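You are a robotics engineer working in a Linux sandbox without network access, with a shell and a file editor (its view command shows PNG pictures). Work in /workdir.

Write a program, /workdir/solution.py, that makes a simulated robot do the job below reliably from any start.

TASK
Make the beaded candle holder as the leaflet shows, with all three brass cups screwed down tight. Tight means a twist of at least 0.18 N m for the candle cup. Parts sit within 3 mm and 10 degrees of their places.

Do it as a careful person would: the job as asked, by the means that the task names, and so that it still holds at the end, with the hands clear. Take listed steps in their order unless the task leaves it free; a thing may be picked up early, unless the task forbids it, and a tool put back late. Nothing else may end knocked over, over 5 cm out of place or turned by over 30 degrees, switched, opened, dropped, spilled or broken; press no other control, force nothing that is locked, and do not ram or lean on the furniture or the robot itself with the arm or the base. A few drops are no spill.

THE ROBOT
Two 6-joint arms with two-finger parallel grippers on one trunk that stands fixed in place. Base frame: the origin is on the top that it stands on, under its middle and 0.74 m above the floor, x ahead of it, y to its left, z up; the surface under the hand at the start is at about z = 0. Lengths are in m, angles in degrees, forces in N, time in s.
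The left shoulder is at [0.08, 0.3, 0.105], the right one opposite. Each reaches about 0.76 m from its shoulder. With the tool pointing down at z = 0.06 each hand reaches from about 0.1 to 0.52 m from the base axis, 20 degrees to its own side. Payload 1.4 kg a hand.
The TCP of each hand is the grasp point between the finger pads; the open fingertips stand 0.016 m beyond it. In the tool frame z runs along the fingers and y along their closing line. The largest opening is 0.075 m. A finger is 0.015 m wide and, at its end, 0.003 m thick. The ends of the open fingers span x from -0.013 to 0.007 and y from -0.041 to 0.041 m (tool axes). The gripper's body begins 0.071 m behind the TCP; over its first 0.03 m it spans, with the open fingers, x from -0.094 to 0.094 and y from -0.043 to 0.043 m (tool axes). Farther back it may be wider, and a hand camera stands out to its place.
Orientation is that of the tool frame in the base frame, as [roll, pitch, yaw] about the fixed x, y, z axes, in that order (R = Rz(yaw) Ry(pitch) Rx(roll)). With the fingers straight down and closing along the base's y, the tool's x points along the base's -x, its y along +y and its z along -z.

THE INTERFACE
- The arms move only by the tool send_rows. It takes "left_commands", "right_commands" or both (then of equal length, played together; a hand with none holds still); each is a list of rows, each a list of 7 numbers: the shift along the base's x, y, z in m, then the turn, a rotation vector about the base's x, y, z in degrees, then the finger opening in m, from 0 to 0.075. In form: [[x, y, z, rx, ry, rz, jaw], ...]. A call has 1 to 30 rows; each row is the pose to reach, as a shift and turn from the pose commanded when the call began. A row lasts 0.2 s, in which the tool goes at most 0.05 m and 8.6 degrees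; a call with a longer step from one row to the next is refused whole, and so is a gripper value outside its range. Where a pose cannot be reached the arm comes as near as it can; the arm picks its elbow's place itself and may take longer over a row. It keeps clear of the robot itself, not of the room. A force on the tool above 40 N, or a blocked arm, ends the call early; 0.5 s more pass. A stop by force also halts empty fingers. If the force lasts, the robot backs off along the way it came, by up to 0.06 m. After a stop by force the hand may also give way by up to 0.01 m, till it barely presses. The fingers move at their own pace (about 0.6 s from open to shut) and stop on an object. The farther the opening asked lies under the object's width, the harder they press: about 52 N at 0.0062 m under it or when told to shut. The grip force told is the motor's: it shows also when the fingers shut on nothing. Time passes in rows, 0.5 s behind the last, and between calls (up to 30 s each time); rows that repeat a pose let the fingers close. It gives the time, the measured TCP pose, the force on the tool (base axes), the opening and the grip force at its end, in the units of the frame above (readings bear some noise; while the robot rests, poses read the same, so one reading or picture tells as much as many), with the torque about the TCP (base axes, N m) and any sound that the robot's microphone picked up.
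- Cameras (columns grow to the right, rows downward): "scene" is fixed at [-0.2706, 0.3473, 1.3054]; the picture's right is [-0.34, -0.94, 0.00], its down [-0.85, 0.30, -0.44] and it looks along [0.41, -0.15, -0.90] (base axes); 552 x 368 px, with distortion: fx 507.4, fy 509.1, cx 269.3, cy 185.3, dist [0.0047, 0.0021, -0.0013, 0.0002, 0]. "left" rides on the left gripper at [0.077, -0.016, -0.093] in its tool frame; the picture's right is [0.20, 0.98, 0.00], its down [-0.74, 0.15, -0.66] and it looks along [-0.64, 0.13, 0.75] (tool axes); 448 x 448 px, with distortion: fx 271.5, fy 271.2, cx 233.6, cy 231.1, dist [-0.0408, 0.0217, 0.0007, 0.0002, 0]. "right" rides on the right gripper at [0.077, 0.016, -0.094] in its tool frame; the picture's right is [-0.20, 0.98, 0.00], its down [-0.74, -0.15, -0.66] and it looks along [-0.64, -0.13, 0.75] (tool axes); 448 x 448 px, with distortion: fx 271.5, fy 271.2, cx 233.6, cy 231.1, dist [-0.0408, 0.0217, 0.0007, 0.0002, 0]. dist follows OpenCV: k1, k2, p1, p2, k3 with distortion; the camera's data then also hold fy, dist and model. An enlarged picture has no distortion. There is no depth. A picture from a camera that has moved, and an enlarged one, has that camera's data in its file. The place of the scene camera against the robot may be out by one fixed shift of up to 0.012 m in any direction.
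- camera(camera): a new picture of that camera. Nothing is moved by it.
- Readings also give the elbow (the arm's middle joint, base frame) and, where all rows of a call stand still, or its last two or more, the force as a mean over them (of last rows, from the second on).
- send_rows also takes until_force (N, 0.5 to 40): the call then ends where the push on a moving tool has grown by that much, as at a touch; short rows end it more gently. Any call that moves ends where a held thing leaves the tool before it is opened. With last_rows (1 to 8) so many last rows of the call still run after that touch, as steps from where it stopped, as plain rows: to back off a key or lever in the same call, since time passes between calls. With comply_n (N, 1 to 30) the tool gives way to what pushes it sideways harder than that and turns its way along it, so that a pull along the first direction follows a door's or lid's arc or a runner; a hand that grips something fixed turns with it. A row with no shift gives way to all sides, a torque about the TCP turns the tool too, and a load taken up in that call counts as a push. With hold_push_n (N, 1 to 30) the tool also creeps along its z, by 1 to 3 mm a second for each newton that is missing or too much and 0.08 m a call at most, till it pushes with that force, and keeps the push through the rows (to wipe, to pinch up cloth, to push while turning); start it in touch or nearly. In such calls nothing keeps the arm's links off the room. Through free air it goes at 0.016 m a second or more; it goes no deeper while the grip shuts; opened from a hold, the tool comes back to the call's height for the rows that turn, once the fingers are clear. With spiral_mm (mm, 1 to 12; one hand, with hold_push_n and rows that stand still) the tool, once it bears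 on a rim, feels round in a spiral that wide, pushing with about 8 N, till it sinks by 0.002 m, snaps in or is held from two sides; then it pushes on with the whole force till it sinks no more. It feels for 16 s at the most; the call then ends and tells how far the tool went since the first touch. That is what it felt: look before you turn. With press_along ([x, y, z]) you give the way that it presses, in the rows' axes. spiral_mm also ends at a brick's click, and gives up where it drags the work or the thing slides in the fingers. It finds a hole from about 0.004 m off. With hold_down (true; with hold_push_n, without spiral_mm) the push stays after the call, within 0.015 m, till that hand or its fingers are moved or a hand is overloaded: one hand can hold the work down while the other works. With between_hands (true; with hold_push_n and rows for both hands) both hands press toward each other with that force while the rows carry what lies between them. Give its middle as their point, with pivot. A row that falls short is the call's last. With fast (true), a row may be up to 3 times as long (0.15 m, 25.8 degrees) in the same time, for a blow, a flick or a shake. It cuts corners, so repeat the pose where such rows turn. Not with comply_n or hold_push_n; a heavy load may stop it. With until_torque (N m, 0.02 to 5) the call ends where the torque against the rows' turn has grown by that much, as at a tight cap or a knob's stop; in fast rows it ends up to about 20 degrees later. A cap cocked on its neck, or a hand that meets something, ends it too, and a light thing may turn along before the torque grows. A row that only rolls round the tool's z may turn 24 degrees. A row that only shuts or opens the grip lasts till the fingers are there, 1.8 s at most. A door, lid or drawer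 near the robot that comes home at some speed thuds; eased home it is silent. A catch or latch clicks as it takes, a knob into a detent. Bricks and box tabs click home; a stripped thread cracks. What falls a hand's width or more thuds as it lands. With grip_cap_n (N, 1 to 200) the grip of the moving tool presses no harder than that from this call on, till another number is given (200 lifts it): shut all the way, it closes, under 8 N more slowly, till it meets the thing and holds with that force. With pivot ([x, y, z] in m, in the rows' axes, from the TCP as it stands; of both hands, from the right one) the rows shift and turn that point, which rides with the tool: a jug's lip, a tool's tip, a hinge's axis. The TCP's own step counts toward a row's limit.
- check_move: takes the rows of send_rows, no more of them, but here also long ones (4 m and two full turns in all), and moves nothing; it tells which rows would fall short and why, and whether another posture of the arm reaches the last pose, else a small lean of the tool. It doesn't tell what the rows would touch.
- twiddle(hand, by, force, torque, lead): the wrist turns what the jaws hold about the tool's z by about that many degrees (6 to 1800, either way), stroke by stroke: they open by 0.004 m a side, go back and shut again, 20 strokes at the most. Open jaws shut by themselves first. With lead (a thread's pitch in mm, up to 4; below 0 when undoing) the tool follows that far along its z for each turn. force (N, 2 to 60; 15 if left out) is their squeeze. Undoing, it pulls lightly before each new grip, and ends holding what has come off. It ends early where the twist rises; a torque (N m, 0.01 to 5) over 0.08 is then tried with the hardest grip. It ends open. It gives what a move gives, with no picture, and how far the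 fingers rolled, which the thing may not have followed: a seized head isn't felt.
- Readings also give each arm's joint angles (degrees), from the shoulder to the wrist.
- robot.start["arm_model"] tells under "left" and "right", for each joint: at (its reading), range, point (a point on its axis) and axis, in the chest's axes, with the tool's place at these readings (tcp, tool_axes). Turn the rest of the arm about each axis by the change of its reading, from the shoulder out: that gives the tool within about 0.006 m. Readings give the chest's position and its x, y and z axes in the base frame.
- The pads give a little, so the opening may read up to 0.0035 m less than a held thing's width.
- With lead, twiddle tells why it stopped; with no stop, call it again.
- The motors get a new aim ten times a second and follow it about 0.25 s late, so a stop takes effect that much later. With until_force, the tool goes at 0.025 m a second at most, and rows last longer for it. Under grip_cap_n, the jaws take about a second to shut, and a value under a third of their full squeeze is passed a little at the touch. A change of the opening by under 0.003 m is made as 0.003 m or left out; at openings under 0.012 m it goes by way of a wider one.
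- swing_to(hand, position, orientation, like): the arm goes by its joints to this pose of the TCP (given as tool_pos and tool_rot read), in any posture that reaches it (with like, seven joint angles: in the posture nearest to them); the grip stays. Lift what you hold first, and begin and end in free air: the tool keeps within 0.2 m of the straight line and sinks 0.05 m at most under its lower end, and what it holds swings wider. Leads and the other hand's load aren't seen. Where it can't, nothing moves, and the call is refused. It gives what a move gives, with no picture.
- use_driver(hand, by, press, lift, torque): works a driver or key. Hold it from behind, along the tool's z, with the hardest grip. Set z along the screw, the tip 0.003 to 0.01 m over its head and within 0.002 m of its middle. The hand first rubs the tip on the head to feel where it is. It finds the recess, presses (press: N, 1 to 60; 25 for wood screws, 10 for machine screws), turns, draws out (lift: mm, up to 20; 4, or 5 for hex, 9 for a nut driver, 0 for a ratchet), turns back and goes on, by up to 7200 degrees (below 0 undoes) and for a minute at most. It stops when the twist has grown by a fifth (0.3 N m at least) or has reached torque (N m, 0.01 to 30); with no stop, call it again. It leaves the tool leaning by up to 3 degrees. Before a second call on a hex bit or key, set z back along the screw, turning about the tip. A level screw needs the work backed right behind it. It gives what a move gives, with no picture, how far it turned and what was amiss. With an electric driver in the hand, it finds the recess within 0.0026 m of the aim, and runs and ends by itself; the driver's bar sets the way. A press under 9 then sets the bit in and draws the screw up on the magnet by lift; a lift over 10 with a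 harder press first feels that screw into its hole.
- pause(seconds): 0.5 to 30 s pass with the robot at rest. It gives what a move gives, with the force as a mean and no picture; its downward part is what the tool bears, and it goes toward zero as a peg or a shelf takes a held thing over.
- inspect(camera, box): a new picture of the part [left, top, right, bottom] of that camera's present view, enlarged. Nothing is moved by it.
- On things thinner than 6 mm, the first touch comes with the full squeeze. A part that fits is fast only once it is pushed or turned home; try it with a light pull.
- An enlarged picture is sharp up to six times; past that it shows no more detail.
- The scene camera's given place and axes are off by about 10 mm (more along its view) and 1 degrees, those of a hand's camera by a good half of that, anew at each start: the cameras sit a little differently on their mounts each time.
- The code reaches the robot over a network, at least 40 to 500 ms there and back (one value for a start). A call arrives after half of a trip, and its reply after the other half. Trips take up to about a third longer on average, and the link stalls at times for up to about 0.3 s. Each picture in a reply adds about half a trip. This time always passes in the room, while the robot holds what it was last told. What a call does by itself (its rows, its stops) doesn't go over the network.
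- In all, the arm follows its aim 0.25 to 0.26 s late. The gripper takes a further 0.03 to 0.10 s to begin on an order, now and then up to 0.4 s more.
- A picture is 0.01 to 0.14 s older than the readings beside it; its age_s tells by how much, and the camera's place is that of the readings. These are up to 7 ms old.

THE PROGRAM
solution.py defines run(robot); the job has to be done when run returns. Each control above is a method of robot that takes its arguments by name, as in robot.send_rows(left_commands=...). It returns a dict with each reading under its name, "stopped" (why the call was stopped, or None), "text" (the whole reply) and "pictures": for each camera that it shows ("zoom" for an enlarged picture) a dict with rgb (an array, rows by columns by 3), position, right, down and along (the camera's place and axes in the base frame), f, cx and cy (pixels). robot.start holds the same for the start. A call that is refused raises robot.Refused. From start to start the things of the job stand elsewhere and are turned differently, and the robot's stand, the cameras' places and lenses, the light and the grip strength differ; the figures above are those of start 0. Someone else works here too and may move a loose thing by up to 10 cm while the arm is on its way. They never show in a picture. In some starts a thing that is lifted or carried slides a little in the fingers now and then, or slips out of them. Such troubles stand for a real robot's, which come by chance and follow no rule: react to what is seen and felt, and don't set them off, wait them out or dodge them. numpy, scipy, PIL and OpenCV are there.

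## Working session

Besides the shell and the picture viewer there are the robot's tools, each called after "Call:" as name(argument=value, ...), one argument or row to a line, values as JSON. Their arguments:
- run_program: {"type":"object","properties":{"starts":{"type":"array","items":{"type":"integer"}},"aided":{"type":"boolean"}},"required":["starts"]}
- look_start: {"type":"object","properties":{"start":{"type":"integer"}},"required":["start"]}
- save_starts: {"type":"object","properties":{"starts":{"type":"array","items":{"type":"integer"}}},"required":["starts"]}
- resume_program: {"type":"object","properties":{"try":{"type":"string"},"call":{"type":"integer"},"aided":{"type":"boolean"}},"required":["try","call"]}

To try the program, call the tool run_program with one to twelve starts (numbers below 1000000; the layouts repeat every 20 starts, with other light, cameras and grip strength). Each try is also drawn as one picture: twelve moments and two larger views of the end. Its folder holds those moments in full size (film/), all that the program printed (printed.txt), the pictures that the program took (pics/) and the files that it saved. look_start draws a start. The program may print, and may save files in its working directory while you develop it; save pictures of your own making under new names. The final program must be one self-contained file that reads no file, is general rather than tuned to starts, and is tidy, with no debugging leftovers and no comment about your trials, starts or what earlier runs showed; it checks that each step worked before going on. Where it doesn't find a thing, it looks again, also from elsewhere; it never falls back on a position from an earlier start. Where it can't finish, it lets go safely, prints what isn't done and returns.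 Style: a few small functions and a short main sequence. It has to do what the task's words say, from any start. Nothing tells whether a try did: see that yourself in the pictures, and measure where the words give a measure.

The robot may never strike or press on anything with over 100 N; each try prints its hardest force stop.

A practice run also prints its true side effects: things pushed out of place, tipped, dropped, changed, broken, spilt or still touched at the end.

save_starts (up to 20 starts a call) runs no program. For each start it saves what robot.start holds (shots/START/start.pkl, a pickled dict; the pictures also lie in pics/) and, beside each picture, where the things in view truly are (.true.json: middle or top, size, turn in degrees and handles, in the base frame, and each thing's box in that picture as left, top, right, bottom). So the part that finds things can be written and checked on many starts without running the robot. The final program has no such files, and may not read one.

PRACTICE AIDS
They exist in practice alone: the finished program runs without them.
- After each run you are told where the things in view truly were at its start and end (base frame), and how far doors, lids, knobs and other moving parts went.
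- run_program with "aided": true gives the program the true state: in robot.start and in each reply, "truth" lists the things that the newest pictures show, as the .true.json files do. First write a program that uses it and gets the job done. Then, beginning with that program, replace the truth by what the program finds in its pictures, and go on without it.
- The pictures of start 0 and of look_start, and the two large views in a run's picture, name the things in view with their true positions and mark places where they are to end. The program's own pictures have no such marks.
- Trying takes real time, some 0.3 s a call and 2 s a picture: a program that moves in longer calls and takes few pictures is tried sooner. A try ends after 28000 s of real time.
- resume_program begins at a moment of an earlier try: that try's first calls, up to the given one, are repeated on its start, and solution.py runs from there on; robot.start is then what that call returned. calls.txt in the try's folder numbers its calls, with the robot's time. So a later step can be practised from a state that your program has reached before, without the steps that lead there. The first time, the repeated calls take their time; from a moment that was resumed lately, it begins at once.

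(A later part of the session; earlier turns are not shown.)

Call:
run_program(
  starts=[62,60,65,71,61,66,70,72],
  aided=true,
)

```text
start 62: the program ran to its end; ended at 1699 s after 908 calls; force stops 0; side effects: none; picture: runs/037_start62/film.png
truly, at the start (base frame, m): large bead middle [0.479, -0.146, 0.029], turned 124.0 degrees; small bead middle [0.193, 0.332, 0.011], turned -54.0 degrees; large bead middle [0.435, 0.379, 0.029], turned 66.0 degrees; disc bead middle [0.215, -0.158, 0.014], turned -22.0 degrees; round bead middle [0.23, 0.258, 0.025], turned 125.0 degrees; large bead middle [0.429, 0.015, 0.029], turned -99.0 degrees; round bead middle [0.208, 0.007, 0.013], turned 17.0 degrees; disc bead middle [0.169, 0.232, 0.008], turned -23.0 degrees; faceted bead middle [0.32, 0.492, 0.014], turned -117.0 degrees; small bead middle [0.301, -0.207, 0.011], turned 39.0 degrees; candle cup middle [0.242, -0.067, 0.03], turned -53.0 degrees; candle cup middle [0.208, 0.157, 0.018], turned 151.0 degrees; candle cup middle [0.403, -0.138, 0.03], turned -99.0 degrees; slate foot middle [0.355, 0.135, 0.086], turned -90.0 degrees; candle board middle [0.355, 0.135, 0.006], turned -90.0 degrees; candle holder leaflet middle [0.617, 0.137, 0.133], turned -93.0 degrees
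truly, at the end (base frame, m): large bead middle [0.355, 0.045, 0.048], turned -169.0 degrees; small bead middle [0.354, 0.225, 0.075], turned -121.0 degrees; large bead middle [0.354, 0.225, 0.048], turned 44.0 degrees; disc bead middle [0.354, 0.134, 0.073], turned 130.0 degrees; round bead middle [0.355, 0.045, 0.078], turned 68.0 degrees; large bead middle [0.354, 0.134, 0.048], turned -115.0 degrees; round bead middle [0.354, 0.135, 0.094], turned 7.0 degrees; disc bead middle [0.356, 0.045, 0.099], turned -40.0 degrees; faceted bead middle [0.355, 0.045, 0.119], turned -176.0 degrees; small bead middle [0.356, 0.045, 0.141], turned 66.0 degrees; candle cup middle [0.355, 0.134, 0.125], turned -36.0 degrees; candle cup middle [0.355, 0.224, 0.104], turned 119.0 degrees; candle cup middle [0.355, 0.044, 0.17], turned -117.0 degrees; care kit leaflet middle [0.464, -0.565, 0.133], turned -90.0 degrees; slate foot middle [0.355, 0.134, 0.086], turned -90.0 degrees
Trouble: the large bead does not go onto the rod

start 60: the program ran to its end; ended at 1651 s after 943 calls; force stops 0; side effects: none; picture: runs/037_start60/film.png
truly, at the start (base frame, m): large bead middle [0.399, -0.076, 0.029], turned 160.0 degrees; small bead middle [0.143, 0.377, 0.011], turned 54.0 degrees; large bead middle [0.237, 0.54, 0.017], turned -95.0 degrees; disc bead middle [0.381, 0.068, 0.02], turned -86.0 degrees; round bead middle [0.232, 0.053, 0.025], turned -120.0 degrees; large bead middle [0.114, -0.025, 0.017], turned 179.0 degrees; round bead middle [0.153, 0.03, 0.013], turned -104.0 degrees; disc bead middle [0.267, 0.385, 0.02], turned 167.0 degrees; faceted bead middle [0.197, 0.408, 0.024], turned 139.0 degrees; small bead middle [0.199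, -0.166, 0.011], turned -147.0 degrees; candle cup middle [0.157, 0.198, 0.019], turned 54.0 degrees; candle cup middle [0.395, 0.36, 0.03], turned -18.0 degrees; candle cup middle [0.139, -0.104, 0.018], turned -100.0 degrees; slate foot middle [0.305, 0.185, 0.086], turned -90.0 degrees; candle holder leaflet middle [0.565, 0.222, 0.133], turned -93.0 degrees; candle board middle [0.305, 0.185, 0.006], turned -90.0 degrees
truly, at the end (base frame, m): large bead middle [0.305, 0.185, 0.048], turned -175.0 degrees; small bead middle [0.304, 0.094, 0.141], turned -68.0 degrees; large bead middle [0.305, 0.275, 0.048], turned -151.0 degrees; disc bead middle [0.305, 0.095, 0.099], turned -122.0 degrees; round bead middle [0.305, 0.184, 0.094], turned -147.0 degrees; large bead middle [0.306, 0.095, 0.048], turned 92.0 degrees; round bead middle [0.305, 0.095, 0.078], turned -114.0 degrees; disc bead middle [0.305, 0.184, 0.073], turned 120.0 degrees; faceted bead middle [0.304, 0.095, 0.119], turned 31.0 degrees; small bead middle [0.306, 0.275, 0.075], turned -75.0 degrees; candle cup middle [0.305, 0.094, 0.17], turned -7.0 degrees; candle cup middle [0.305, 0.274, 0.104], turned -26.0 degrees; candle cup middle [0.305, 0.184, 0.125], turned -66.0 degrees; polish bottle middle [0.195, -0.46, 0.041], turned -90.0 degrees; care kit leaflet middle [0.414, -0.515, 0.133], turned -90.0 degrees; slate foot middle [0.305, 0.184, 0.086], turned -90.0 degrees
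Trouble: the large bead is not where it was
Trouble: the candle cup is not in the fingers

start 65: the program ran to its end; ended at 1798 s after 917 calls; force stops 0; side effects: none; picture: runs/037_start65/film.png
truly, at the start (base frame, m): large bead middle [0.405, -0.046, 0.029], turned -61.0 degrees; small bead middle [0.254, 0.084, 0.023], turned 144.0 degrees; large bead middle [0.176, 0.317, 0.017], turned 155.0 degrees; disc bead middle [0.375, -0.168, 0.02], turned 120.0 degrees; round bead middle [0.44, 0.493, 0.013], turned -70.0 degrees; large bead middle [0.193, -0.071, 0.017], turned 99.0 degrees; round bead middle [0.457, -0.164, 0.025], turned -79.0 degrees; disc bead middle [0.438, 0.258, 0.02], turned -107.0 degrees; faceted bead middle [0.212, 0.138, 0.015], turned -31.0 degrees; small bead middle [0.439, -0.229, 0.011], turned 54.0 degrees; candle cup middle [0.29, 0.323, 0.03], turned 53.0 degrees; candle cup middle [0.27, -0.112, 0.03], turned -77.0 degrees; slate foot middle [0.355, 0.135, 0.086], turned -90.0 degrees; candle board middle [0.355, 0.135, 0.006], turned -90.0 degrees; candle holder leaflet middle [0.615, 0.167, 0.133], turned -90.0 degrees; polish bottle middle [0.245, -0.51, 0.041], turned -90.0 degrees
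truly, at the end (base frame, m): large bead middle [0.356, 0.224, 0.048], turned -81.0 degrees; large bead middle [0.354, 0.045, 0.048], turned 138.0 degrees; disc bead middle [0.355, 0.134, 0.073], turned 170.0 degrees; round bead middle [0.355, 0.134, 0.094], turned -118.0 degrees; large bead middle [0.354, 0.133, 0.048], turned 142.0 degrees; round bead middle [0.354, 0.044, 0.078], turned -47.0 degrees; disc bead middle [0.355, 0.044, 0.099], turned -53.0 degrees; faceted bead middle [0.355, 0.044, 0.119], turned -87.0 degrees; small bead middle [0.355, 0.044, 0.141], turned 95.0 degrees; candle cup middle [0.356, 0.224, 0.104], turned 9.0 degrees; candle cup middle [0.354, 0.044, 0.17], turned 115.0 degrees; candle cup middle [0.355, 0.134, 0.125], turned -65.0 degrees; polish bottle middle [0.245, -0.51, 0.041], turned -90.0 degrees; care kit leaflet middle [0.464, -0.565, 0.133], turned -90.0 degrees; slate foot middle [0.355, 0.134, 0.086], turned -91.0 degrees
Trouble: the large bead is not where it was

start 71: the program ran to its end; ended at 2170 s after 1204 calls; force stops 0; side effects: none; picture: runs/037_start71/film.png
truly, at the start (base frame, m): large bead middle [0.539, -0.202, 0.018], turned -16.0 degrees; large bead middle [0.274, 0.288, 0.029], turned 122.0 degrees; disc bead middle [0.381, -0.196, 0.008], turned 46.0 degrees; round bead middle [0.438, 0.417, 0.025], turned -67.0 degrees; large bead middle [0.399, -0.049, 0.029], turned -89.0 degrees; round bead middle [0.232, 0.004, 0.025], turned 87.0 degrees; disc bead middle [0.457, 0.242, 0.02], turned -45.0 degrees; faceted bead middle [0.183, 0.227, 0.012], turned -17.0 degrees; small bead middle [0.467, -0.031, 0.023], turned 140.0 degrees; candle cup middle [0.335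, 0.437, 0.03], turned -5.0 degrees; candle cup middle [0.326, -0.112, 0.03], turned -107.0 degrees; candle cup middle [0.253, -0.168, 0.03], turned -29.0 degrees; slate foot middle [0.355, 0.135, 0.086], turned -90.0 degrees; candle board middle [0.355, 0.135, 0.006], turned -90.0 degrees; candle holder leaflet middle [0.614, 0.149, 0.133], turned -91.0 degrees; polish bottle middle [0.245, -0.51, 0.041], turned -90.0 degrees
truly, at the end (base frame, m): large bead middle [0.356, 0.045, 0.048], turned -88.0 degrees; small bead middle [0.355, 0.044, 0.141], turned 156.0 degrees; disc bead middle [0.355, 0.044, 0.099], turned 31.0 degrees; round bead middle [0.355, 0.044, 0.078], turned 111.0 degrees; faceted bead middle [0.355, 0.044, 0.119], turned -65.0 degrees; candle cup middle [0.356, 0.134, 0.125], turned -154.0 degrees; candle cup middle [0.355, 0.044, 0.17], turned -4.0 degrees; polish bottle middle [0.245, -0.51, 0.041], turned -90.0 degrees; oil vial middle [0.145, -0.545, 0.034], turned -90.0 degrees; care kit leaflet middle [0.464, -0.565, 0.133], turned -90.0 degrees; slate foot middle [0.356, 0.134, 0.086], turned -90.0 degrees; candle board middle [0.355, 0.135, 0.006], turned -90.0 degrees
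Trouble: no good grasp of the large bead was found
Trouble: the large bead is not where it was
Trouble: the large bead is not where it was
Trouble: the candle cup is not in the fingers

start 61: the program ran to its end; ended at 1805 s after 796 calls; force stops 0; side effects: none; picture: runs/037_start61/film.png
truly, at the start (base frame, m): large bead middle [0.464, -0.117, 0.029], turned 96.0 degrees; small bead middle [0.298, 0.412, 0.023], turned -131.0 degrees; large bead middle [0.334, 0.325, 0.029], turned 81.0 degrees; disc bead middle [0.201, -0.06, 0.008], turned -71.0 degrees; round bead middle [0.209, 0.301, 0.013], turned -44.0 degrees; large bead middle [0.525, -0.112, 0.017], turned 2.0 degrees; round bead middle [0.18, -0.17, 0.013], turned 54.0 degrees; disc bead middle [0.434, 0.409, 0.02], turned 71.0 degrees; faceted bead middle [0.178, 0.436, 0.012], turned -11.0 degrees; small bead middle [0.349, -0.162, 0.023], turned -117.0 degrees; candle cup middle [0.462, 0.325, 0.03], turned 100.0 degrees; candle cup middle [0.442, -0.011, 0.03], turned -155.0 degrees; candle cup middle [0.23, 0.052, 0.03], turned -38.0 degrees; slate foot middle [0.355, 0.135, 0.086], turned -90.0 degrees; candle board middle [0.355, 0.135, 0.006], turned -90.0 degrees; candle holder leaflet middle [0.617, 0.144, 0.133], turned -93.0 degrees
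truly, at the end (base frame, m): large bead middle [0.356, 0.135, 0.048], turned 125.0 degrees; small bead middle [0.356, 0.224, 0.075], turned -173.0 degrees; large bead middle [0.357, 0.224, 0.048], turned 59.0 degrees; disc bead middle [0.356, 0.044, 0.099], turned -57.0 degrees; round bead middle [0.356, 0.135, 0.094], turned -65.0 degrees; large bead middle [0.356, 0.045, 0.048], turned 14.0 degrees; round bead middle [0.355, 0.044, 0.078], turned 86.0 degrees; disc bead middle [0.356, 0.135, 0.073], turned 19.0 degrees; faceted bead middle [0.355, 0.045, 0.119], turned -124.0 degrees; small bead middle [0.355, 0.045, 0.141], turned -93.0 degrees; candle cup middle [0.356, 0.224, 0.104], turned 62.0 degrees; candle cup middle [0.356, 0.044, 0.17], turned 176.0 degrees; candle cup middle [0.356, 0.134, 0.125], turned -32.0 degrees; polish bottle middle [0.245, -0.51, 0.041], turned -90.0 degrees; care kit leaflet middle [0.464, -0.565, 0.133], turned -90.0 degrees; slate foot middle [0.356, 0.134, 0.086], turned -90.0 degrees

start 66: the program ran to its end; ended at 1441 s after 770 calls; force stops 0; side effects: none; picture: runs/037_start66/film.png
truly, at the start (base frame, m): large bead middle [0.231, -0.008, 0.029], turned 60.0 degrees; small bead middle [0.154, 0.565, 0.011], turned -131.0 degrees; large bead middle [0.333, 0.44, 0.029], turned 177.0 degrees; disc bead middle [0.316, -0.122, 0.008], turned -58.0 degrees; round bead middle [0.139, 0.138, 0.013], turned -8.0 degrees; large bead middle [0.504, -0.167, 0.017], turned -5.0 degrees; round bead middle [0.194, 0.101, 0.025], turned 68.0 degrees; disc bead middle [0.335, 0.577, 0.008], turned -179.0 degrees; faceted bead middle [0.15, 0.419, 0.012], turned -134.0 degrees; small bead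 middle [0.234, 0.17, 0.023], turned -112.0 degrees; candle cup middle [0.394, 0.35, 0.03], turned -146.0 degrees; candle cup middle [0.306, 0.026, 0.03], turned -152.0 degrees; candle cup middle [0.396, 0.064, 0.03], turned 24.0 degrees; slate foot middle [0.305, 0.235, 0.086], turned -90.0 degrees; candle board middle [0.305, 0.235, 0.006], turned -90.0 degrees; polish bottle middle [0.195, -0.41, 0.041], turned -90.0 degrees
truly, at the end (base frame, m): large bead middle [0.305, 0.234, 0.048], turned 102.0 degrees; large bead middle [0.306, 0.324, 0.048], turned 152.0 degrees; disc bead middle [0.305, 0.235, 0.073], turned -15.0 degrees; round bead middle [0.305, 0.234, 0.094], turned 20.0 degrees; large bead middle [0.305, 0.146, 0.048], turned 53.0 degrees; round bead middle [0.304, 0.145, 0.078], turned 90.0 degrees; disc bead middle [0.304, 0.145, 0.099], turned 98.0 degrees; faceted bead middle [0.304, 0.145, 0.119], turned -175.0 degrees; small bead middle [0.304, 0.145, 0.141], turned -144.0 degrees; candle cup middle [0.305, 0.325, 0.104], turned -143.0 degrees; candle cup middle [0.305, 0.235, 0.125], turned -165.0 degrees; candle cup middle [0.304, 0.145, 0.17], turned -15.0 degrees; polish bottle middle [0.195, -0.41, 0.041], turned -90.0 degrees; care kit leaflet middle [0.414, -0.465, 0.133], turned -90.0 degrees; oil vial middle [0.095, -0.445, 0.034], turned -90.0 degrees; slate foot middle [0.305, 0.235, 0.086], turned -90.0 degrees

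start 70: the program ran to its end; ended at 1624 s after 862 calls; force stops 0; side effects: none; picture: runs/037_start70/film.png
truly, at the start (base frame, m): large bead middle [0.418, -0.28, 0.017], turned 104.0 degrees; small bead middle [0.515, 0.375, 0.012], turned 102.0 degrees; large bead middle [0.403, 0.346, 0.029], turned -179.0 degrees; disc bead middle [0.165, -0.112, 0.008], turned -63.0 degrees; round bead middle [0.184, 0.332, 0.013], turned 75.0 degrees; large bead middle [0.3, -0.212, 0.017], turned -68.0 degrees; round bead middle [0.461, -0.147, 0.025], turned -173.0 degrees; disc bead middle [0.403, 0.412, 0.02], turned -105.0 degrees; faceted bead middle [0.351, 0.435, 0.024], turned -178.0 degrees; small bead middle [0.23, -0.219, 0.011], turned -127.0 degrees; candle cup middle [0.188, 0.244, 0.018], turned -5.0 degrees; candle cup middle [0.335, 0.317, 0.03], turned 47.0 degrees; candle cup middle [0.304, -0.115, 0.03], turned 71.0 degrees; slate foot middle [0.355, 0.135, 0.086], turned -90.0 degrees; candle board middle [0.355, 0.135, 0.006], turned -90.0 degrees; candle holder leaflet middle [0.603, 0.098, 0.133], turned -91.0 degrees
truly, at the end (base frame, m): large bead middle [0.354, 0.044, 0.048], turned -160.0 degrees; large bead middle [0.357, 0.225, 0.048], turned -124.0 degrees; disc bead middle [0.355, 0.046, 0.099], turned -32.0 degrees; round bead middle [0.355, 0.135, 0.094], turned -19.0 degrees; large bead middle [0.355, 0.135, 0.048], turned -23.0 degrees; round bead middle [0.355, 0.045, 0.078], turned -145.0 degrees; disc bead middle [0.355, 0.135, 0.073], turned -149.0 degrees; faceted bead middle [0.355, 0.045, 0.119], turned 114.0 degrees; small bead middle [0.355, 0.045, 0.141], turned -92.0 degrees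; candle cup middle [0.354, 0.045, 0.17], turned 18.0 degrees; candle cup middle [0.358, 0.225, 0.104], turned 15.0 degrees; candle cup middle [0.356, 0.135, 0.125], turned 82.0 degrees; polish bottle middle [0.245, -0.51, 0.041], turned -90.0 degrees; care kit leaflet middle [0.464, -0.565, 0.133], turned -90.0 degrees
Trouble: the round bead is not where it was

start 72: the program ran to its end; ended at 1628 s after 821 calls; force stops 0; side effects: none; picture: runs/037_start72/film.png
truly, at the start (base frame, m): large bead middle [0.392, -0.05, 0.029], turned 156.0 degrees; small bead middle [0.293, 0.285, 0.023], turned 103.0 degrees; large bead middle [0.384, 0.222, 0.029], turned 86.0 degrees; disc bead middle [0.455, -0.208, 0.008], turned -116.0 degrees; round bead middle [0.276, 0.417, 0.013], turned 51.0 degrees; large bead middle [0.271, -0.275, 0.017], turned 30.0 degrees; round bead middle [0.153, -0.037, 0.013], turned 119.0 degrees; disc bead middle [0.407, 0.32, 0.02], turned 5.0 degrees; faceted bead middle [0.156, 0.108, 0.012], turned -62.0 degrees; small bead middle [0.218, -0.145, 0.023], turned 138.0 degrees; candle cup middle [0.384, 0.381, 0.03], turned 101.0 degrees; candle cup middle [0.343, 0.284, 0.03], turned 90.0 degrees; candle cup middle [0.144, 0.231, 0.018], turned 37.0 degrees; candle holder leaflet middle [0.561, 0.149, 0.133], turned -91.0 degrees; slate foot middle [0.305, 0.085, 0.086], turned -90.0 degrees; candle board middle [0.305, 0.085, 0.006], turned -90.0 degrees
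truly, at the end (base frame, m): large bead middle [0.304, 0.083, 0.048], turned 177.0 degrees; small bead middle [0.304, -0.007, 0.141], turned 50.0 degrees; large bead middle [0.305, 0.174, 0.048], turned 67.0 degrees; disc bead middle [0.304, 0.083, 0.073], turned -69.0 degrees; round bead middle [0.304, 0.083, 0.094], turned -45.0 degrees; large bead middle [0.305, -0.007, 0.048], turned 72.0 degrees; round bead middle [0.304, -0.007, 0.078], turned 142.0 degrees; disc bead middle [0.304, -0.006, 0.099], turned 15.0 degrees; faceted bead middle [0.305, -0.007, 0.119], turned -38.0 degrees; candle cup middle [0.306, 0.173, 0.104], turned 36.0 degrees; candle cup middle [0.305, 0.083, 0.125], turned 25.0 degrees; candle cup middle [0.305, -0.007, 0.17], turned -124.0 degrees; polish bottle middle [0.195, -0.56, 0.041], turned -90.0 degrees; care kit leaflet middle [0.414, -0.615, 0.133], turned -90.0 degrees; oil vial middle [0.095, -0.595, 0.034], turned -90.0 degrees; slate foot middle [0.305, 0.083, 0.086], turned -90.0 degrees
Trouble: the faceted bead is not where it was
```

```bash
cd /workdir; python dev/sum.py 037 2>&1 | tail -40; cd dev; python t43.py 037 2>&1 | tail -40
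```

```text
  405 cup0: L25 a1,-1/2 f2±2 stop@1457 t[12 15 24 29 31 39 42] h0.2 
  521 cup1: L25 a0,2/2 f4±6 stop@1463 t[21 2 12 16 27 26 39 41] h0.1 
  631 cup2: R40 a1,1/1 a2,2/1 a0,-1/1 f4±4 stop@1445 t[19 13 20 18 21 24 28 32 41 39] h-0.4 
  END 796 calls 1805.10 s
037_start62 cal 25 6 3416 0.27 
  68 lar0: L25 a0,0/0 h0.8 | lar1: L20 a-1,0/0 h-0.3 | lar2: R24 <<148 the large bead does not go onto the rod>> stand L25 a0,-0/0 h0.8 | sma0: L19 a-2,0/0 h0.2 | dis1: L13 a-2,1/0 h-0.6 | rou2: L25 a2,-1/0 h1.6 | rou1: L25 a0,0/0 h-0.1 | dis2: L20 stand L25 a0,-0/1 h0.3 | fac2: L12 a-1,-1/180 h-0.4 | sma2: R24 a-1,-0/0 h0.0 
  493 cup0: L26 a-2,1/2 f0±4 stop@1485 t[15 19 24 20 15 4 24 25 21 35 43] h-0.4 
  610 cup1: L25 a-1,1/2 f5±2 stop@1457 t[13 8 16 3 13 19 22 41 39 35] h0.3 
  728 cup2: L39 a1,-0/1 a4,-1/1 a1,1/1 f3±2 stop@1456 t[9 10 15 18 31 29 28 37 39] h1.4 
  END 908 calls 1698.60 s
037_start65 cal 25 6 3505 0.30 
  68 lar0: <<72 the large bead is not where it was>> L25 a0,0/0 h0.6 | lar1: L25 a0,0/0 h0.1 | lar2: L21 stand L25 a1,-1/0 h0.8 | sma0: L24 a-2,0/0 h-1.0 | dis1: R30 a0,-1/1 h0.3 | rou2: R25 a1,-0/0 h1.1 | rou1: L25 a0,0/180 h0.1 | dis2: L40 a-1,1/0 h0.1 | fac2: L43 stand R24 a1,-0/0 h-0.4 | sma2: R24 a1,-0/1 h0.6 
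  482 cup0: L25 a-1,0/2 f2±4 stop@1449 t[11 19 22 33 32 28 22 26 38 35 39] h-0.6 
  600 cup1: L25 a0,0/2 f3±3 stop@1453 t[17 15 22 27 36 37 38] h0.5 
  712 cup2: L35 a3,-2/1 a3,-2/1 a2,1/1 a2,1/1 a0,-2/1 f2±6 stop@1452 t[15 15 17 17 27 29 27 42] h0.5 
  END 917 calls 1798.10 s
037_start66 cal 25 6 3602 0.35 
  68 lar0: L25 a-1,0/0 h0.5 | lar1: L25 a0,0/0 h-0.1 | lar2: R35 a1,1/0 h-1.3 | sma0: L25 a0,-1/1 h-0.6 | dis1: L25 a-1,0/1 h-0.5 | rou2: L25 a1,-1/1 h0.6 | rou1: L25 a-1,1/1 h0.5 | dis2: L25 a1,0/0 h0.5 | fac2: L25 a1,-1/1 h0.5 | sma2: L40 a0,0/6 h0.7 
  387 cup0: L25 a-2,-1/2 f3±4 stop@1456 t[12 6 26 31 25 19 27 39 37 45] h-1.0 
  495 cup1: L26 a-1,-1/2 f5±2 stop@1506 t[-1 4 8 18 20 24 28 30 37 42] h0.2 
  620 cup2: L31 a-1,0/2 f5±3 stop@1438 t[10 9 9 7 19 12 18 28 21 24 27 31 30 17 11] t[26 30 38 33 35 31] h0.3 
  END 770 calls 1441.10 s
037_start70 cal 25 6 3551 0.30 
  68 lar0: L25 a0,1/0 h1.3 | lar1: R35 a1,-1/0 h0.0 | lar2: R36 a-1,-1/1 h-0.5 | sma0: L40 stand L24 a-1,0/179 h0.6 | dis1: L24 a-1,0/0 h-1.0 | rou2: R30 a-1,-0/0 h-0.0 | rou1: <<291 the round bead is not where it was>> L24 a1,0/0 h0.3 | dis2: L25 a-1,-0/0 h0.6 | fac2: L24 a0,2/1 h-1.7 | sma2: R24 a-1,-0/1 h-1.5 
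  479 cup0: L25 a-2,-1/1 f2±5 stop@1445 t[19 20 25 17 10 28 28 39 38] h0.1 
  605 cup1: L25 a-2,1/2 f5±2 stop@1443 t[17 20 18 26 28 33 38 46] h-0.2 
  725 cup2: L35 a2,-0/2 f3±4 stop@1446 t[13 13 14 23 26 33 29 37 37] h1.0 
  END 862 calls 1623.50 s
037_start71 cal 25 6 3282 0.26 
  68 lar0: L25 a1,0/0 h0.5 | lar1: L25 a1,1/0 h-0.3 | lar2: R10 stand R15 stand R17 stand R14 stand <<215 no good grasp of the large bead was found>> R39 stand <<298 the large bead is not where it was>> R40 stand R26 {394 right hand out of reach, approached as far as the arm can: row 6 (row 6: the arm would meet the robot's body; short } {395 right hand out of reach, approached as far as the arm can: row 1 (row 1: the arm would meet the robot's body; short } {396 right hand out of reach, approached as far as the arm can: row 1 (row 1: the arm would meet the robot's body; short } {397 right hand out of reach, approached as far as the arm can: row 2 (row 2: the arm would meet the robot's body; short } stand <<402 the large bead is not where it was>> R10 stand R24 a0,-1/179 h-1.3 | sma0: L25 a-2,-1/0 h-0.1 | dis1: L20 a-2,0/0 h-0.1 | rou2: L25 a2,-2/1 h2.3 | rou1: L25 a-2,0/0 h0.1 | dis2: R24 a0,-0/0 h-0.1 | fac2: L19 a-2,-0/1 h-1.3 | sma2: L34 a-2,1/3 h0.3 
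  738 cup0: L25 a-2,-1/2 f3±2 stop@1440 t[13 20 24 33 29 30 37] h-0.3 
  847 cup1: L25 a-2,1/2 f3±4 stop@1523 t[11 16 26 32 34 41] h-0.7 
  962 cup2: L39 <<973 the candle cup is not in the fingers>> R6 a0,2/1 a2,4/2 a-2,-2/1 f2±2 stop@1447 t[15 14 13 15 21 23 25 46 21 34] h0.0 
  END 1204 calls 2170.10 s
037_start72 cal 25 6 3745 0.33 
  68 lar0: L25 a0,0/0 h-0.1 | lar1: R25 a0,0/0 h0.1 | lar2: R25 a-1,-0/0 h-0.2 | sma0: L25 a-2,2/0 h0.3 | dis1: R25 a-1,0/0 h-0.8 | rou2: R25 a0,-0/0 h0.6 | rou1: L25 a-1,0/0 h-0.2 | dis2: L25 a-1,-0/0 h0.7 | fac2: <<322 the faceted bead is not where it was>> L25 a0,-0/1 h-0.1 | sma2: L25 a-1,-0/0 h0.8 
  446 cup0: L25 a-3,0/2 f4±2 stop@1444 t[12 15 21 13 18 37 36 30 41] h0.5 
  558 cup1: L25 a-3,1/2 f7±4 stop@1453 t[10 18 19 18 23 53 31 38] h-0.4 
  668 cup2: L11 stand L35 a-1,-0/2 f3±1 stop@1449 t[13 12 14 17 19 32 33 44] h-0.5 
  END 821 calls 1628.00 s
037_start61 685 lean 43 dh -3.1 tip -3.8 turned 1445 n 15 Fz max 2.1 mean -0.9 Fxy 8.1 open 26.3 dz 0.1 M 16 4 [32. 41. 39.]
037_start71 1093 lean 42 dh -2.5 tip -3.2 turned 1447 n 15 Fz max 2.1 mean -1.5 Fxy 9.2 open 26.4 dz 0.1 M 32 2 [46. 21. 34.]
037_start71 760 lean 29 dh -2.2 tip -2.4 turned 1440 n 13 Fz max 1.1 mean -0.6 Fxy 4.2 open 26.4 dz -0.1 M 34 3 [29. 30. 37.]
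037_start62 788 lean 42 dh -2.1 tip -2.8 turned 1456 n 13 Fz max 0.6 mean -1.5 Fxy 4.6 open 26.2 dz 0.2 M 28 3 [28. 37. 39.]
037_start66 645 lean 33 dh -1.9 tip -2.4 turned 1438 n 15 Fz max 1.7 mean -0.4 Fxy 5.8 open 26.4 dz 0.1 M 25 5 [33. 35. 31.]
037_start60 828 lean 43 dh -1.5 tip -2.2 turned 1443 n 15 Fz max 2.7 mean -0.4 Fxy 10.0 open 26.1 dz 0.2 M 29 3 [34. 34. 66.]
037_start71 870 lean 26 dh -1.1 tip -1.1 turned 1523 n 14 Fz max 1.0 mean -0.6 Fxy 3.1 open 26.4 dz -0.0 M 30 3 [32. 34. 41.]
037_start70 751 lean 39 dh -1.0 tip -1.7 turned 1446 n 15 Fz max 0.6 mean -0.9 Fxy 6.4 open 26.4 dz 0.1 M 29 3 [29. 37. 37.]
037_start62 632 lean 29 dh -0.9 tip -1.1 turned 1457 n 13 Fz max 1.8 mean -1.4 Fxy 3.8 open 26.2 dz -0.1 M 28 5 [41. 39. 35.]
037_start70 631 lean 29 dh -0.7 tip -0.9 turned 1443 n 13 Fz max 2.2 mean -0.6 Fxy 6.1 open 26.2 dz -0.0 M 33 5 [33. 38. 46.]
037_start65 506 lean 27 dh -0.7 tip -0.8 turned 1449 n 13 Fz max 1.2 mean 0.3 Fxy 3.8 open 26.2 dz 0.1 M 36 2 [38. 35. 39.]
037_start66 409 lean 29 dh -0.4 tip -0.6 turned 1456 n 13 Fz max 1.1 mean -0.2 Fxy 4.9 open 26.4 dz 0.3 M 21 3 [39. 37. 45.]
037_start61 543 lean 29 dh -0.4 tip -0.6 turned 1463 n 13 Fz max 0.9 mean -1.4 Fxy 7.1 open 26.3 dz 0.2 M 28 4 [26. 39. 41.]
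037_start72 470 lean 27 dh -0.2 tip -0.3 turned 1444 n 13 Fz max 2.8 mean 0.3 Fxy 3.0 open 26.3 dz 0.2 M 28 4 [36. 30. 41.]
037_start72 709 lean 39 dh 0.3 tip -0.4 turned 1449 n 13 Fz max 0.7 mean -0.2 Fxy 6.8 open 26.3 dz 0.0 M 33 3 [32. 33. 44.]
037_start60 657 lean 29 dh 0.4 tip 0.2 turned 1452 n 13 Fz max 1.0 mean 0.3 Fxy 5.0 open 26.5 dz 0.1 M 29 2 [31. 32. 28.]
037_start60 537 lean 30 dh 0.5 tip 0.2 turned 1451 n 13 Fz max 1.3 mean 0.6 Fxy 2.7 open 26.5 dz 0.1 M 26 4 [38. 42. 46.]
037_start62 514 lean 26 dh 0.8 tip 0.8 turned 1485 n 13 Fz max 0.9 mean -0.9 Fxy 3.3 open 26.5 dz -0.1 M 27 0 [21. 35. 43.]
037_start72 579 lean 29 dh 1.1 tip 0.9 turned 1453 n 13 Fz max 0.9 mean -0.2 Fxy 4.8 open 26.3 dz -0.0 M 34 7 [53. 31. 38.]
037_start65 624 lean 27 dh 1.3 tip 1.2 turned 1453 n 13 Fz max 1.0 mean -0.0 Fxy 3.5 open 26.2 dz 0.2 M 29 3 [36. 37. 38.]
037_start65 810 lean 39 dh 1.5 tip 0.8 turned 1452 n 15 Fz max 1.7 mean 0.2 Fxy 8.2 open 26.2 dz 0.0 M 32 2 [29. 27. 42.]
037_start70 507 lean 31 dh 1.5 tip 1.2 turned 1445 n 13 Fz max 0.9 mean -0.8 Fxy 5.0 open 26.4 dz 0.0 M 35 2 [28. 39. 38.]
037_start61 427 lean 27 dh 1.6 tip 1.5 turned 1457 n 13 Fz max 3.3 mean -0.5 Fxy 6.5 open 26.3 dz 0.1 M 31 2 [31. 39. 42.]
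037_start66 520 lean 27 dh 2.4 tip 2.3 turned 1506 n 14 Fz max 2.1 mean 0.2 Fxy 2.6 open 26.4 dz -0.1 M 22 5 [30. 37. 42.]
```

```bash
cd /workdir/dev; cat t44.py; python t44.py 037 2>&1 | tail -60
```

```text
import glob,re,sys,numpy as np
import cv2
rows=[]
for d in sorted(sum((glob.glob(f'/workdir/runs/{a}_start*') for a in sys.argv[1:]),[])):
    cur=None;rod='2'
    for l in open(d+'/log.txt'):
        w=l.split()
        if len(w)<2: continue
        if w[1]=='STEP': rod=w[-1]
        if w[1]=='pick': hand=w[4]
        m=re.search(r'TRUE \[(.*?)\] (\S+) (\S+) foot \[(.*?)\]',l)
        if not m: continue
        yaw=float(m.group(3))-float(m.group(4).split()[2])
        if w[1]=='bottom': cur=dict(run=d.split('runs/')[1],rod=rod,hand=hand[0],y0=yaw,steps=[],fr=None,stop=None,n=0)
        if w[1]=='stroke':
            cur['stop']=(cur['y0']-yaw+180)%360-180
            if not any(r is cur for r in rows): rows.append(cur)
        if w[1]=='step' and cur['fr'] is not None and cur['stop'] is not None: cur['steps'].append(((cur['y0']-yaw+180)%360-180,float(w[2])))
        if w[1]=='twists' and w[2]=='inf': cur['fr']=np.median([float(x) for x in re.search(r'\[(.*?)\]',l).group(1).split()])/100
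for r in rows:
    s=[(a,t-r['fr']) for a,t in r['steps']][-12:]
    print(r['run'],r['rod'],r['hand'],'stop %d |'%r['stop'],' '.join('%d:%d'%(a,round(t*100)) for a,t in s))
037_start60 0 l stop 0 | 8:16 11:21 14:26 14:33 14:17 15:22 15:12 15:-2 15:25 16:34 18:38 21:42
037_start60 1 l stop -1 | -1:22 2:14 5:12 8:15 11:19 14:34 16:29 19:30 22:26
037_start60 2 r stop 0 | 6:11 9:9 11:18 14:19 15:24 17:20 17:1 17:22 20:25 22:31 25:31 28:63
037_start61 0 l stop 1 | 2:10 5:13 8:22 11:27 13:29 16:37 18:40
037_start61 1 l stop 1 | 3:17 3:-2 3:8 6:12 8:23 11:22 15:35 17:37
037_start61 2 r stop -2 | 0:15 3:9 6:16 9:14 13:17 16:20 18:24 22:28 25:37 28:35
037_start62 0 l stop 27 | 29:15 33:19 35:24 36:20 36:15 36:4 36:24 38:25 42:21 44:35 46:43
037_start62 1 l stop -2 | 0:8 2:3 2:11 2:-2 3:8 7:14 10:17 12:36 15:34 18:30
037_start62 2 l stop -1 | 1:6 4:7 7:12 11:15 14:28 18:26 21:25 24:34 27:36
037_start65 0 l stop 1 | 3:9 6:17 9:20 12:31 13:30 13:26 14:20 14:24 14:36 16:33 19:37
037_start65 1 l stop 1 | 2:14 5:12 9:19 12:24 14:33 18:34 21:35
037_start65 2 l stop 5 | 7:13 10:13 14:15 17:15 20:25 23:27 23:25 23:40
037_start66 0 l stop 1 | 1:9 1:3 1:23 4:28 7:22 9:16 12:24 14:36 17:34 20:42
037_start66 1 l stop 31 | 31:-6 31:-1 31:3 34:13 36:15 39:19 42:23 45:25 47:32 50:37
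037_start66 2 l stop -18 | 14:19 18:22 20:26 22:25 22:12 22:6 24:21 27:25 29:33 30:28 30:30 30:26
037_start70 0 l stop 1 | 3:17 6:18 8:23 8:15 8:8 9:26 12:26 14:37 17:36
037_start70 1 l stop -3 | -1:12 2:15 6:13 9:21 13:23 16:28 19:33 22:41
037_start70 2 l stop -1 | 2:10 5:10 8:11 12:20 15:23 18:30 21:26 25:34 28:34
037_start71 0 l stop -2 | 0:10 4:17 6:21 10:30 13:26 14:27 14:34
037_start71 1 l stop 63 | 65:8 68:13 71:23 74:29 77:31 79:38
037_start71 2 r stop -1 | 2:13 5:12 8:11 11:13 14:19 17:21 21:23 24:44 27:19 30:32
037_start72 0 l stop 1 | 3:8 6:11 9:17 9:9 9:14 10:33 13:32 15:26 18:37
037_start72 1 l stop 0 | 2:3 5:11 8:12 11:11 14:16 17:46 20:24 23:31
037_start72 2 l stop 0 | 3:10 6:9 10:11 13:14 16:16 20:29 23:30 26:41
```

```bash
cd /workdir; grep -h -i -E "crack|thud|sound" runs/037_*/log.txt | head; grep PRINT runs/037_*/log.txt; python dev/ends.py 037; cat dev/ends.py
```

```text
runs/037_start60/log.txt:102 PRINT Trouble: the large bead is not where it was
runs/037_start60/log.txt:456 PRINT Trouble: the candle cup is not in the fingers
runs/037_start62/log.txt:148 PRINT Trouble: the large bead does not go onto the rod
runs/037_start65/log.txt:72 PRINT Trouble: the large bead is not where it was
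runs/037_start70/log.txt:291 PRINT Trouble: the round bead is not where it was
runs/037_start71/log.txt:215 PRINT Trouble: no good grasp of the large bead was found
runs/037_start71/log.txt:298 PRINT Trouble: the large bead is not where it was
runs/037_start71/log.txt:402 PRINT Trouble: the large bead is not where it was
runs/037_start71/log.txt:973 PRINT Trouble: the candle cup is not in the fingers
runs/037_start72/log.txt:322 PRINT Trouble: the faceted bead is not where it was
"""ends.py RUN: for each try the last wide hand picture in which the short and middle stacks are in view"""
import glob,sys,json,re,numpy as np
from PIL import Image, ImageDraw
ds=sorted(glob.glob(f'/workdir/runs/{sys.argv[1]}_start*'))
W=Image.new('RGB',(400*4,400*3))
for i,d in enumerate(ds):
    lay=int(d.split('start')[1])%20
    T=json.load(open(glob.glob(f'/workdir/shots/{lay}/pics/*scene.true.json')[0])); T=T if isinstance(T,list) else T['things']
    f=[t for t in T if t['name'] in('slate foot','candle board')][0]['centre']
    fs=sorted([x for x in glob.glob(d+'/pics/*.json') if 'zoom' not in x and 'scene' not in x], key=lambda f:int(f.split('/')[-1].split('_')[0]))
    for x in fs[::-1]:
        c=json.load(open(x)); R=np.array([c['right'],c['down'],c['along']])
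        P=(np.array([[f[0],f[1]+.09,.05],[f[0],f[1]+.09,.11],[f[0],f[1],.05],[f[0],f[1],.125]])-c['position'])@R.T
        u=P[:,:2]/P[:,2:]*c['f']+[c['cx'],c['cy']]
        if (P[:,2]>0).all() and (u>10).all() and (u<438).all() and P[:,2].max()<.32: break
    im=Image.open(x[:-4]+'png').convert('RGB').rotate(180).resize((400,400)); ImageDraw.Draw(im).text((4,4),x[14:],fill=(255,255,0))
    W.paste(im,(i%4*400,i//4*400))
W.save('/workdir/pics/t.png')
```

View /workdir/pics/t.png

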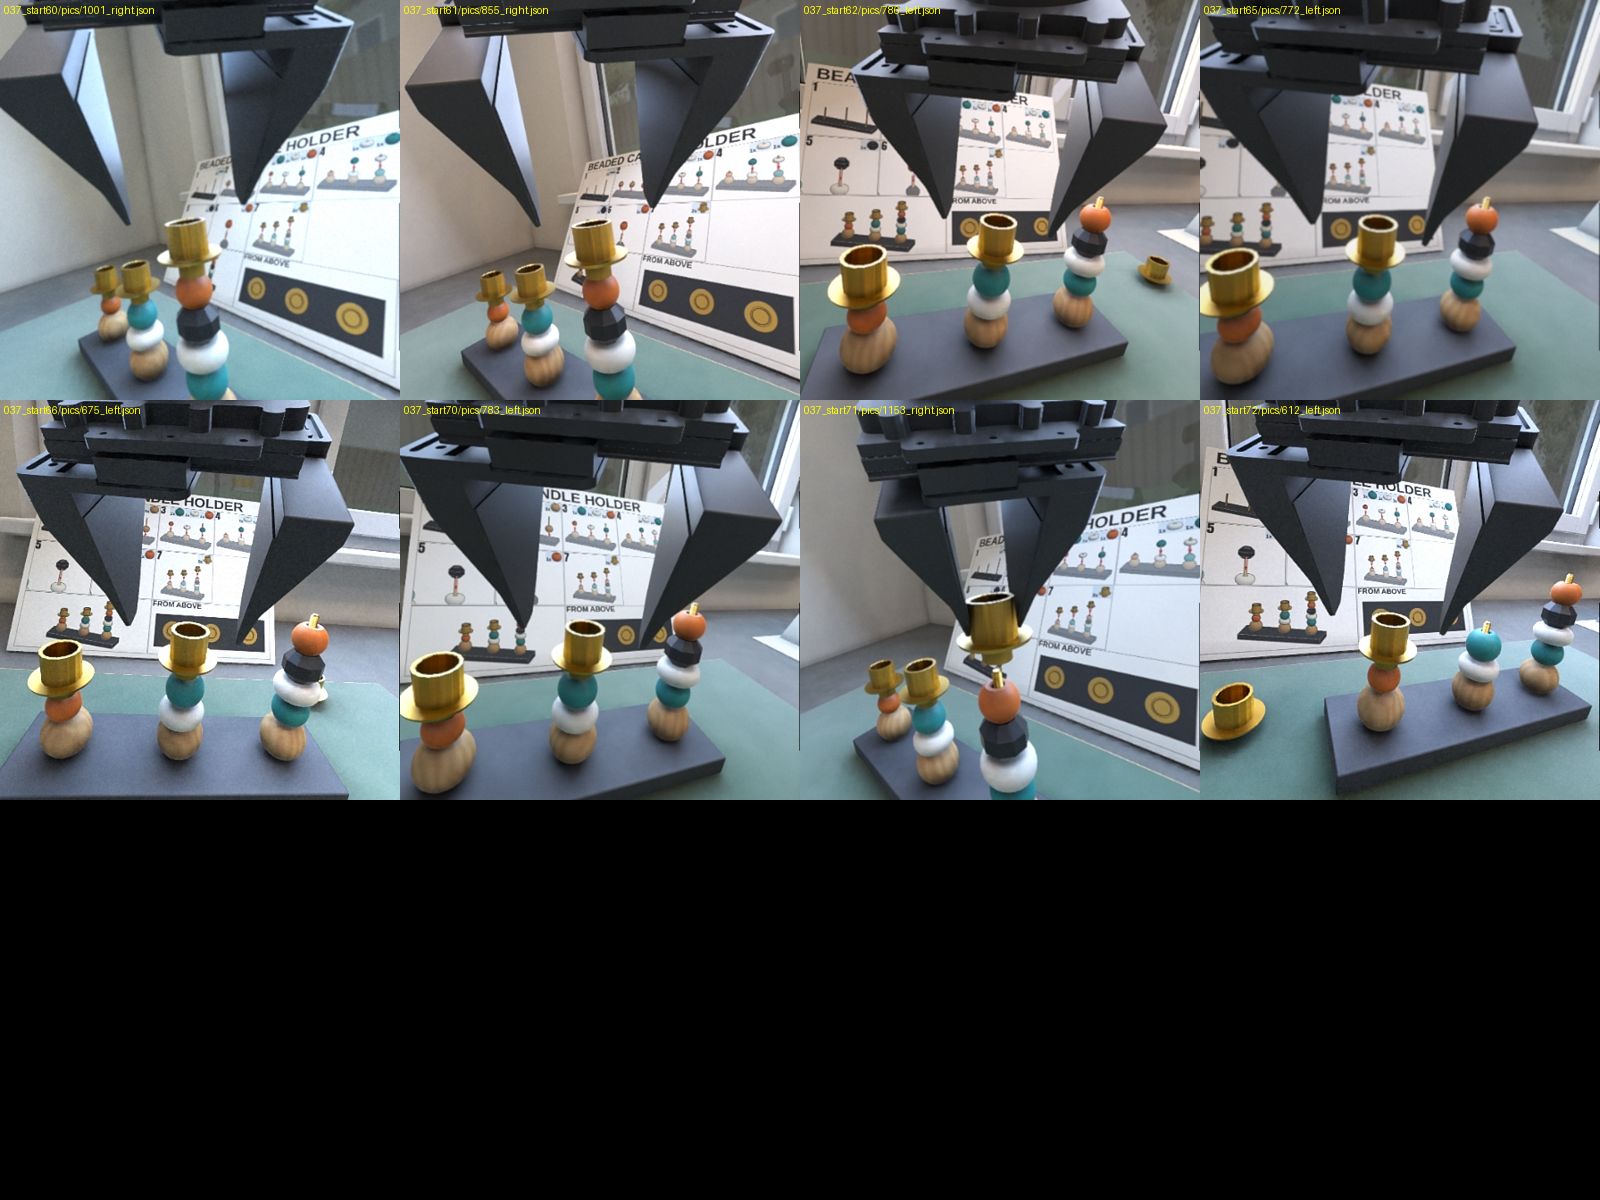

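```bash
cd /workdir; awk '$1>=125 && $1<=450' runs/037_start71/log.txt | cut -c1-230 | head -150
```

```text
129   site [1.6 -0.8 2.9] [-0.0 -0.0 -0.1] 250 213 0.23
130   find large bead [-0.3 0.5 -0.3] 0.21 0.77
130 SEEN large bead 1 [-0.3 0.5 -0.3]
130 STEP large bead 2
134   find large bead [-5.6 1.1 5.0] 73.89 0.84
137   find large bead [-0.5 -0.5 2.6] 73.84 0.82
137 pick large bead right [527.9 -199.4 19.1] 52.20 2.58 9.81 48.03
142   lower [0.5 0.5 2.6] [0.4 0.0 1.3] 
143   lower [-0.7 0.4 -2.6] [2.3 -0.7 0.1] 
146   load [0.1 0.2 6.0] [0.1 0.2 -1.0] 0.44 0.88 0.0363
150   lower [1.4 -0.3 1.4] [-2.6 -1.0 3.0] 
150 stand [461.4 -200.3 21.9] 41.61
155   find large bead [10.6 7.2 4.4] 83.88 0.83
158   find large bead [-0.3 0.2 2.2] 84.35 0.82
158 pick large bead right [471.7 -192.9 19.0] 48.20 2.13 15.00 15.12
165   lower [0.2 -0.2 -1.6] [-7.5 -2.4 -0.7] 
168   load [-0.3 0.0 10.2] [-0.3 0.0 -1.3] 0.70 0.85 0.0366
173   lower [0.2 -1.0 1.0] [1.1 0.3 0.6] 
173 stand [460.2 -201.0 21.5] 61.00
178   find large bead [-1.2 0.6 4.6] 61.42 0.84
181   find large bead [-0.7 0.2 1.8] 65.81 0.83
181 pick large bead right [458.3 -200.2 19.0] 52.20 1.82 16.70 16.24
184   lower [0.7 -0.7 3.6] [-0.2 -0.2 1.4] 
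185   lower [-0.0 -0.1 1.4] [0.6 0.0 2.6] 
188   load [-1.5 0.7 2.2] [-1.5 0.7 -4.8] 5.22 0.89 0.0356
193   lower [0.7 -0.3 1.8] [-0.3 -0.6 0.5] 
194   lower [1.2 0.2 1.5] [0.6 0.1 2.0] 
194 stand [461.2 -199.8 22.0] 31.05
199   find large bead [7.3 5.7 4.8] 61.71 0.81
202   find large bead [-1.4 0.9 2.1] 60.89 0.83
202 pick large bead right [467.1 -193.2 19.0] 52.20 2.10 13.90 20.45
206   lower [0.9 0.3 0.3] [5.6 1.3 0.4] 
209   load [-0.3 0.2 4.8] [-0.3 0.2 -2.2] 0.67 0.87 0.0356
213   lower [1.4 0.8 0.7] [-5.3 -0.5 1.5] 
213 stand [461.4 -199.2 21.2] 31.31
215 PRINT Trouble: no good grasp of the large bead was found
264   foot [343.0 140.1 0.0] 0.0527 [344.0 138.0 0.1]
264   site [-1.1 2.0 0.2] [0.2 0.2 -0.0] 1391 1165 0.34
264   foot [342.8 140.2 0.0] 0.0228
267   site [1.0 -1.4 2.6] [0.1 -0.0 0.1] 122 108 0.18
268   find large bead [5.2 -10.7 -5.9] 21.94 0.22
270   site [1.4 -0.8 3.1] [0.0 0.1 0.6] 189 154 0.38
271   find large bead [2.4 12.8 -4.9] 45.52 0.23
273   site [1.5 -2.6 1.9] [0.0 -0.2 0.2] 62 61 0.0809
274   find large bead [-0.1 -12.8 -14.7] 24.66 0.22
279   find large bead [-7.0 1.0 4.8] 77.25 0.85
279 pick large bead right [483.0 -201.0 19.1] 52.20 2.24 38.57 14.39
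285   lower [0.3 -0.1 0.4] [-1.4 -1.0 0.6] 
288   load [-1.2 0.2 8.5] [-1.2 0.2 1.5] 5.27 0.82 0.0360
292   lower [-0.6 -0.1 2.5] [0.8 -0.5 2.8] 
293   lower [-0.6 -0.1 2.3] [-1.4 0.0 3.1] 
293 stand [299.4 -220.1 22.2] 14.79
298   find large bead [10.5 13.1 11.1] 42.26 0.31
298 PRINT Trouble: the large bead is not where it was
347   foot [342.8 140.2 0.0] 0.0228 [344.0 138.0 0.0]
347   site [-1.1 2.1 0.4] [0.2 0.1 -0.1] 1380 1155 0.33
347   foot [342.8 140.3 0.0] -0.0449
350   site [1.2 -1.2 2.3] [0.1 -0.0 0.4] 133 112 0.27
351   find large bead [1.5 -8.7 1.0] 56.66 0.24
353   site [1.5 -1.1 3.2] [0.0 0.1 0.5] 184 151 0.44
354   find large bead [0.0 10.5 -2.0] 45.93 0.22
356   site [1.5 -2.6 2.0] [0.0 -0.2 0.1] 64 64 0.0587
357   find large bead [-7.7 -3.5 -5.0] 33.43 0.23
362   find large bead [-0.2 -2.7 5.6] 72.44 0.87
365   find large bead [-0.0 -0.2 3.0] 72.66 0.86
365 pick large bead right [203.7 -210.9 19.0] 48.20 3.01 40.00 48.75
369   lower [0.4 0.1 -0.4] [-3.0 2.2 -1.2] 
372   load [-0.3 -0.5 7.7] [-0.3 -0.5 -0.3] 0.52 0.90 0.0366
376   lower [0.5 0.9 1.5] [3.1 -0.7 4.9] 
376 stand [160.6 -199.1 22.1] 65.42
381   find large bead [-2.6 -10.0 6.2] 84.94 0.85
385   find large bead [-0.4 -0.3 4.0] 85.22 0.83
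385 pick large bead right [157.6 -209.4 19.0] 52.20 3.96 26.40 54.67
388   lower [0.0 -0.1 -0.3] [0.1 0.4 1.0] 
391   load [-0.7 -0.3 7.4] [-0.7 -0.3 0.4] 3.45 0.90 0.0360
394 right hand out of reach, approached as far as the arm can: row 6 (row 6: the arm would meet the robot's body; short by 0.005 m and 0.0 degrees)
395 right hand out of reach, approached as far as the arm can: row 1 (row 1: the arm would meet the robot's body; short by 0.003 m and 0.0 degrees)
396 right hand out of reach, approached as far as the arm can: row 1 (row 1: the arm would meet the robot's body; short by 0.004 m and 0.0 degrees)
397 right hand out of reach, approached as far as the arm can: row 2 (row 2: the arm would meet the robot's body; short by 0.004 m and 0.0 degrees)
397   lower [1.0 -0.4 15.4] [-0.2 2.1 1.9] 
397 stand [181.0 -200.4 35.8] 25.61
402   find large bead [2.4 4.4 22.4] 78.88 0.34
402 PRINT Trouble: the large bead is not where it was
```

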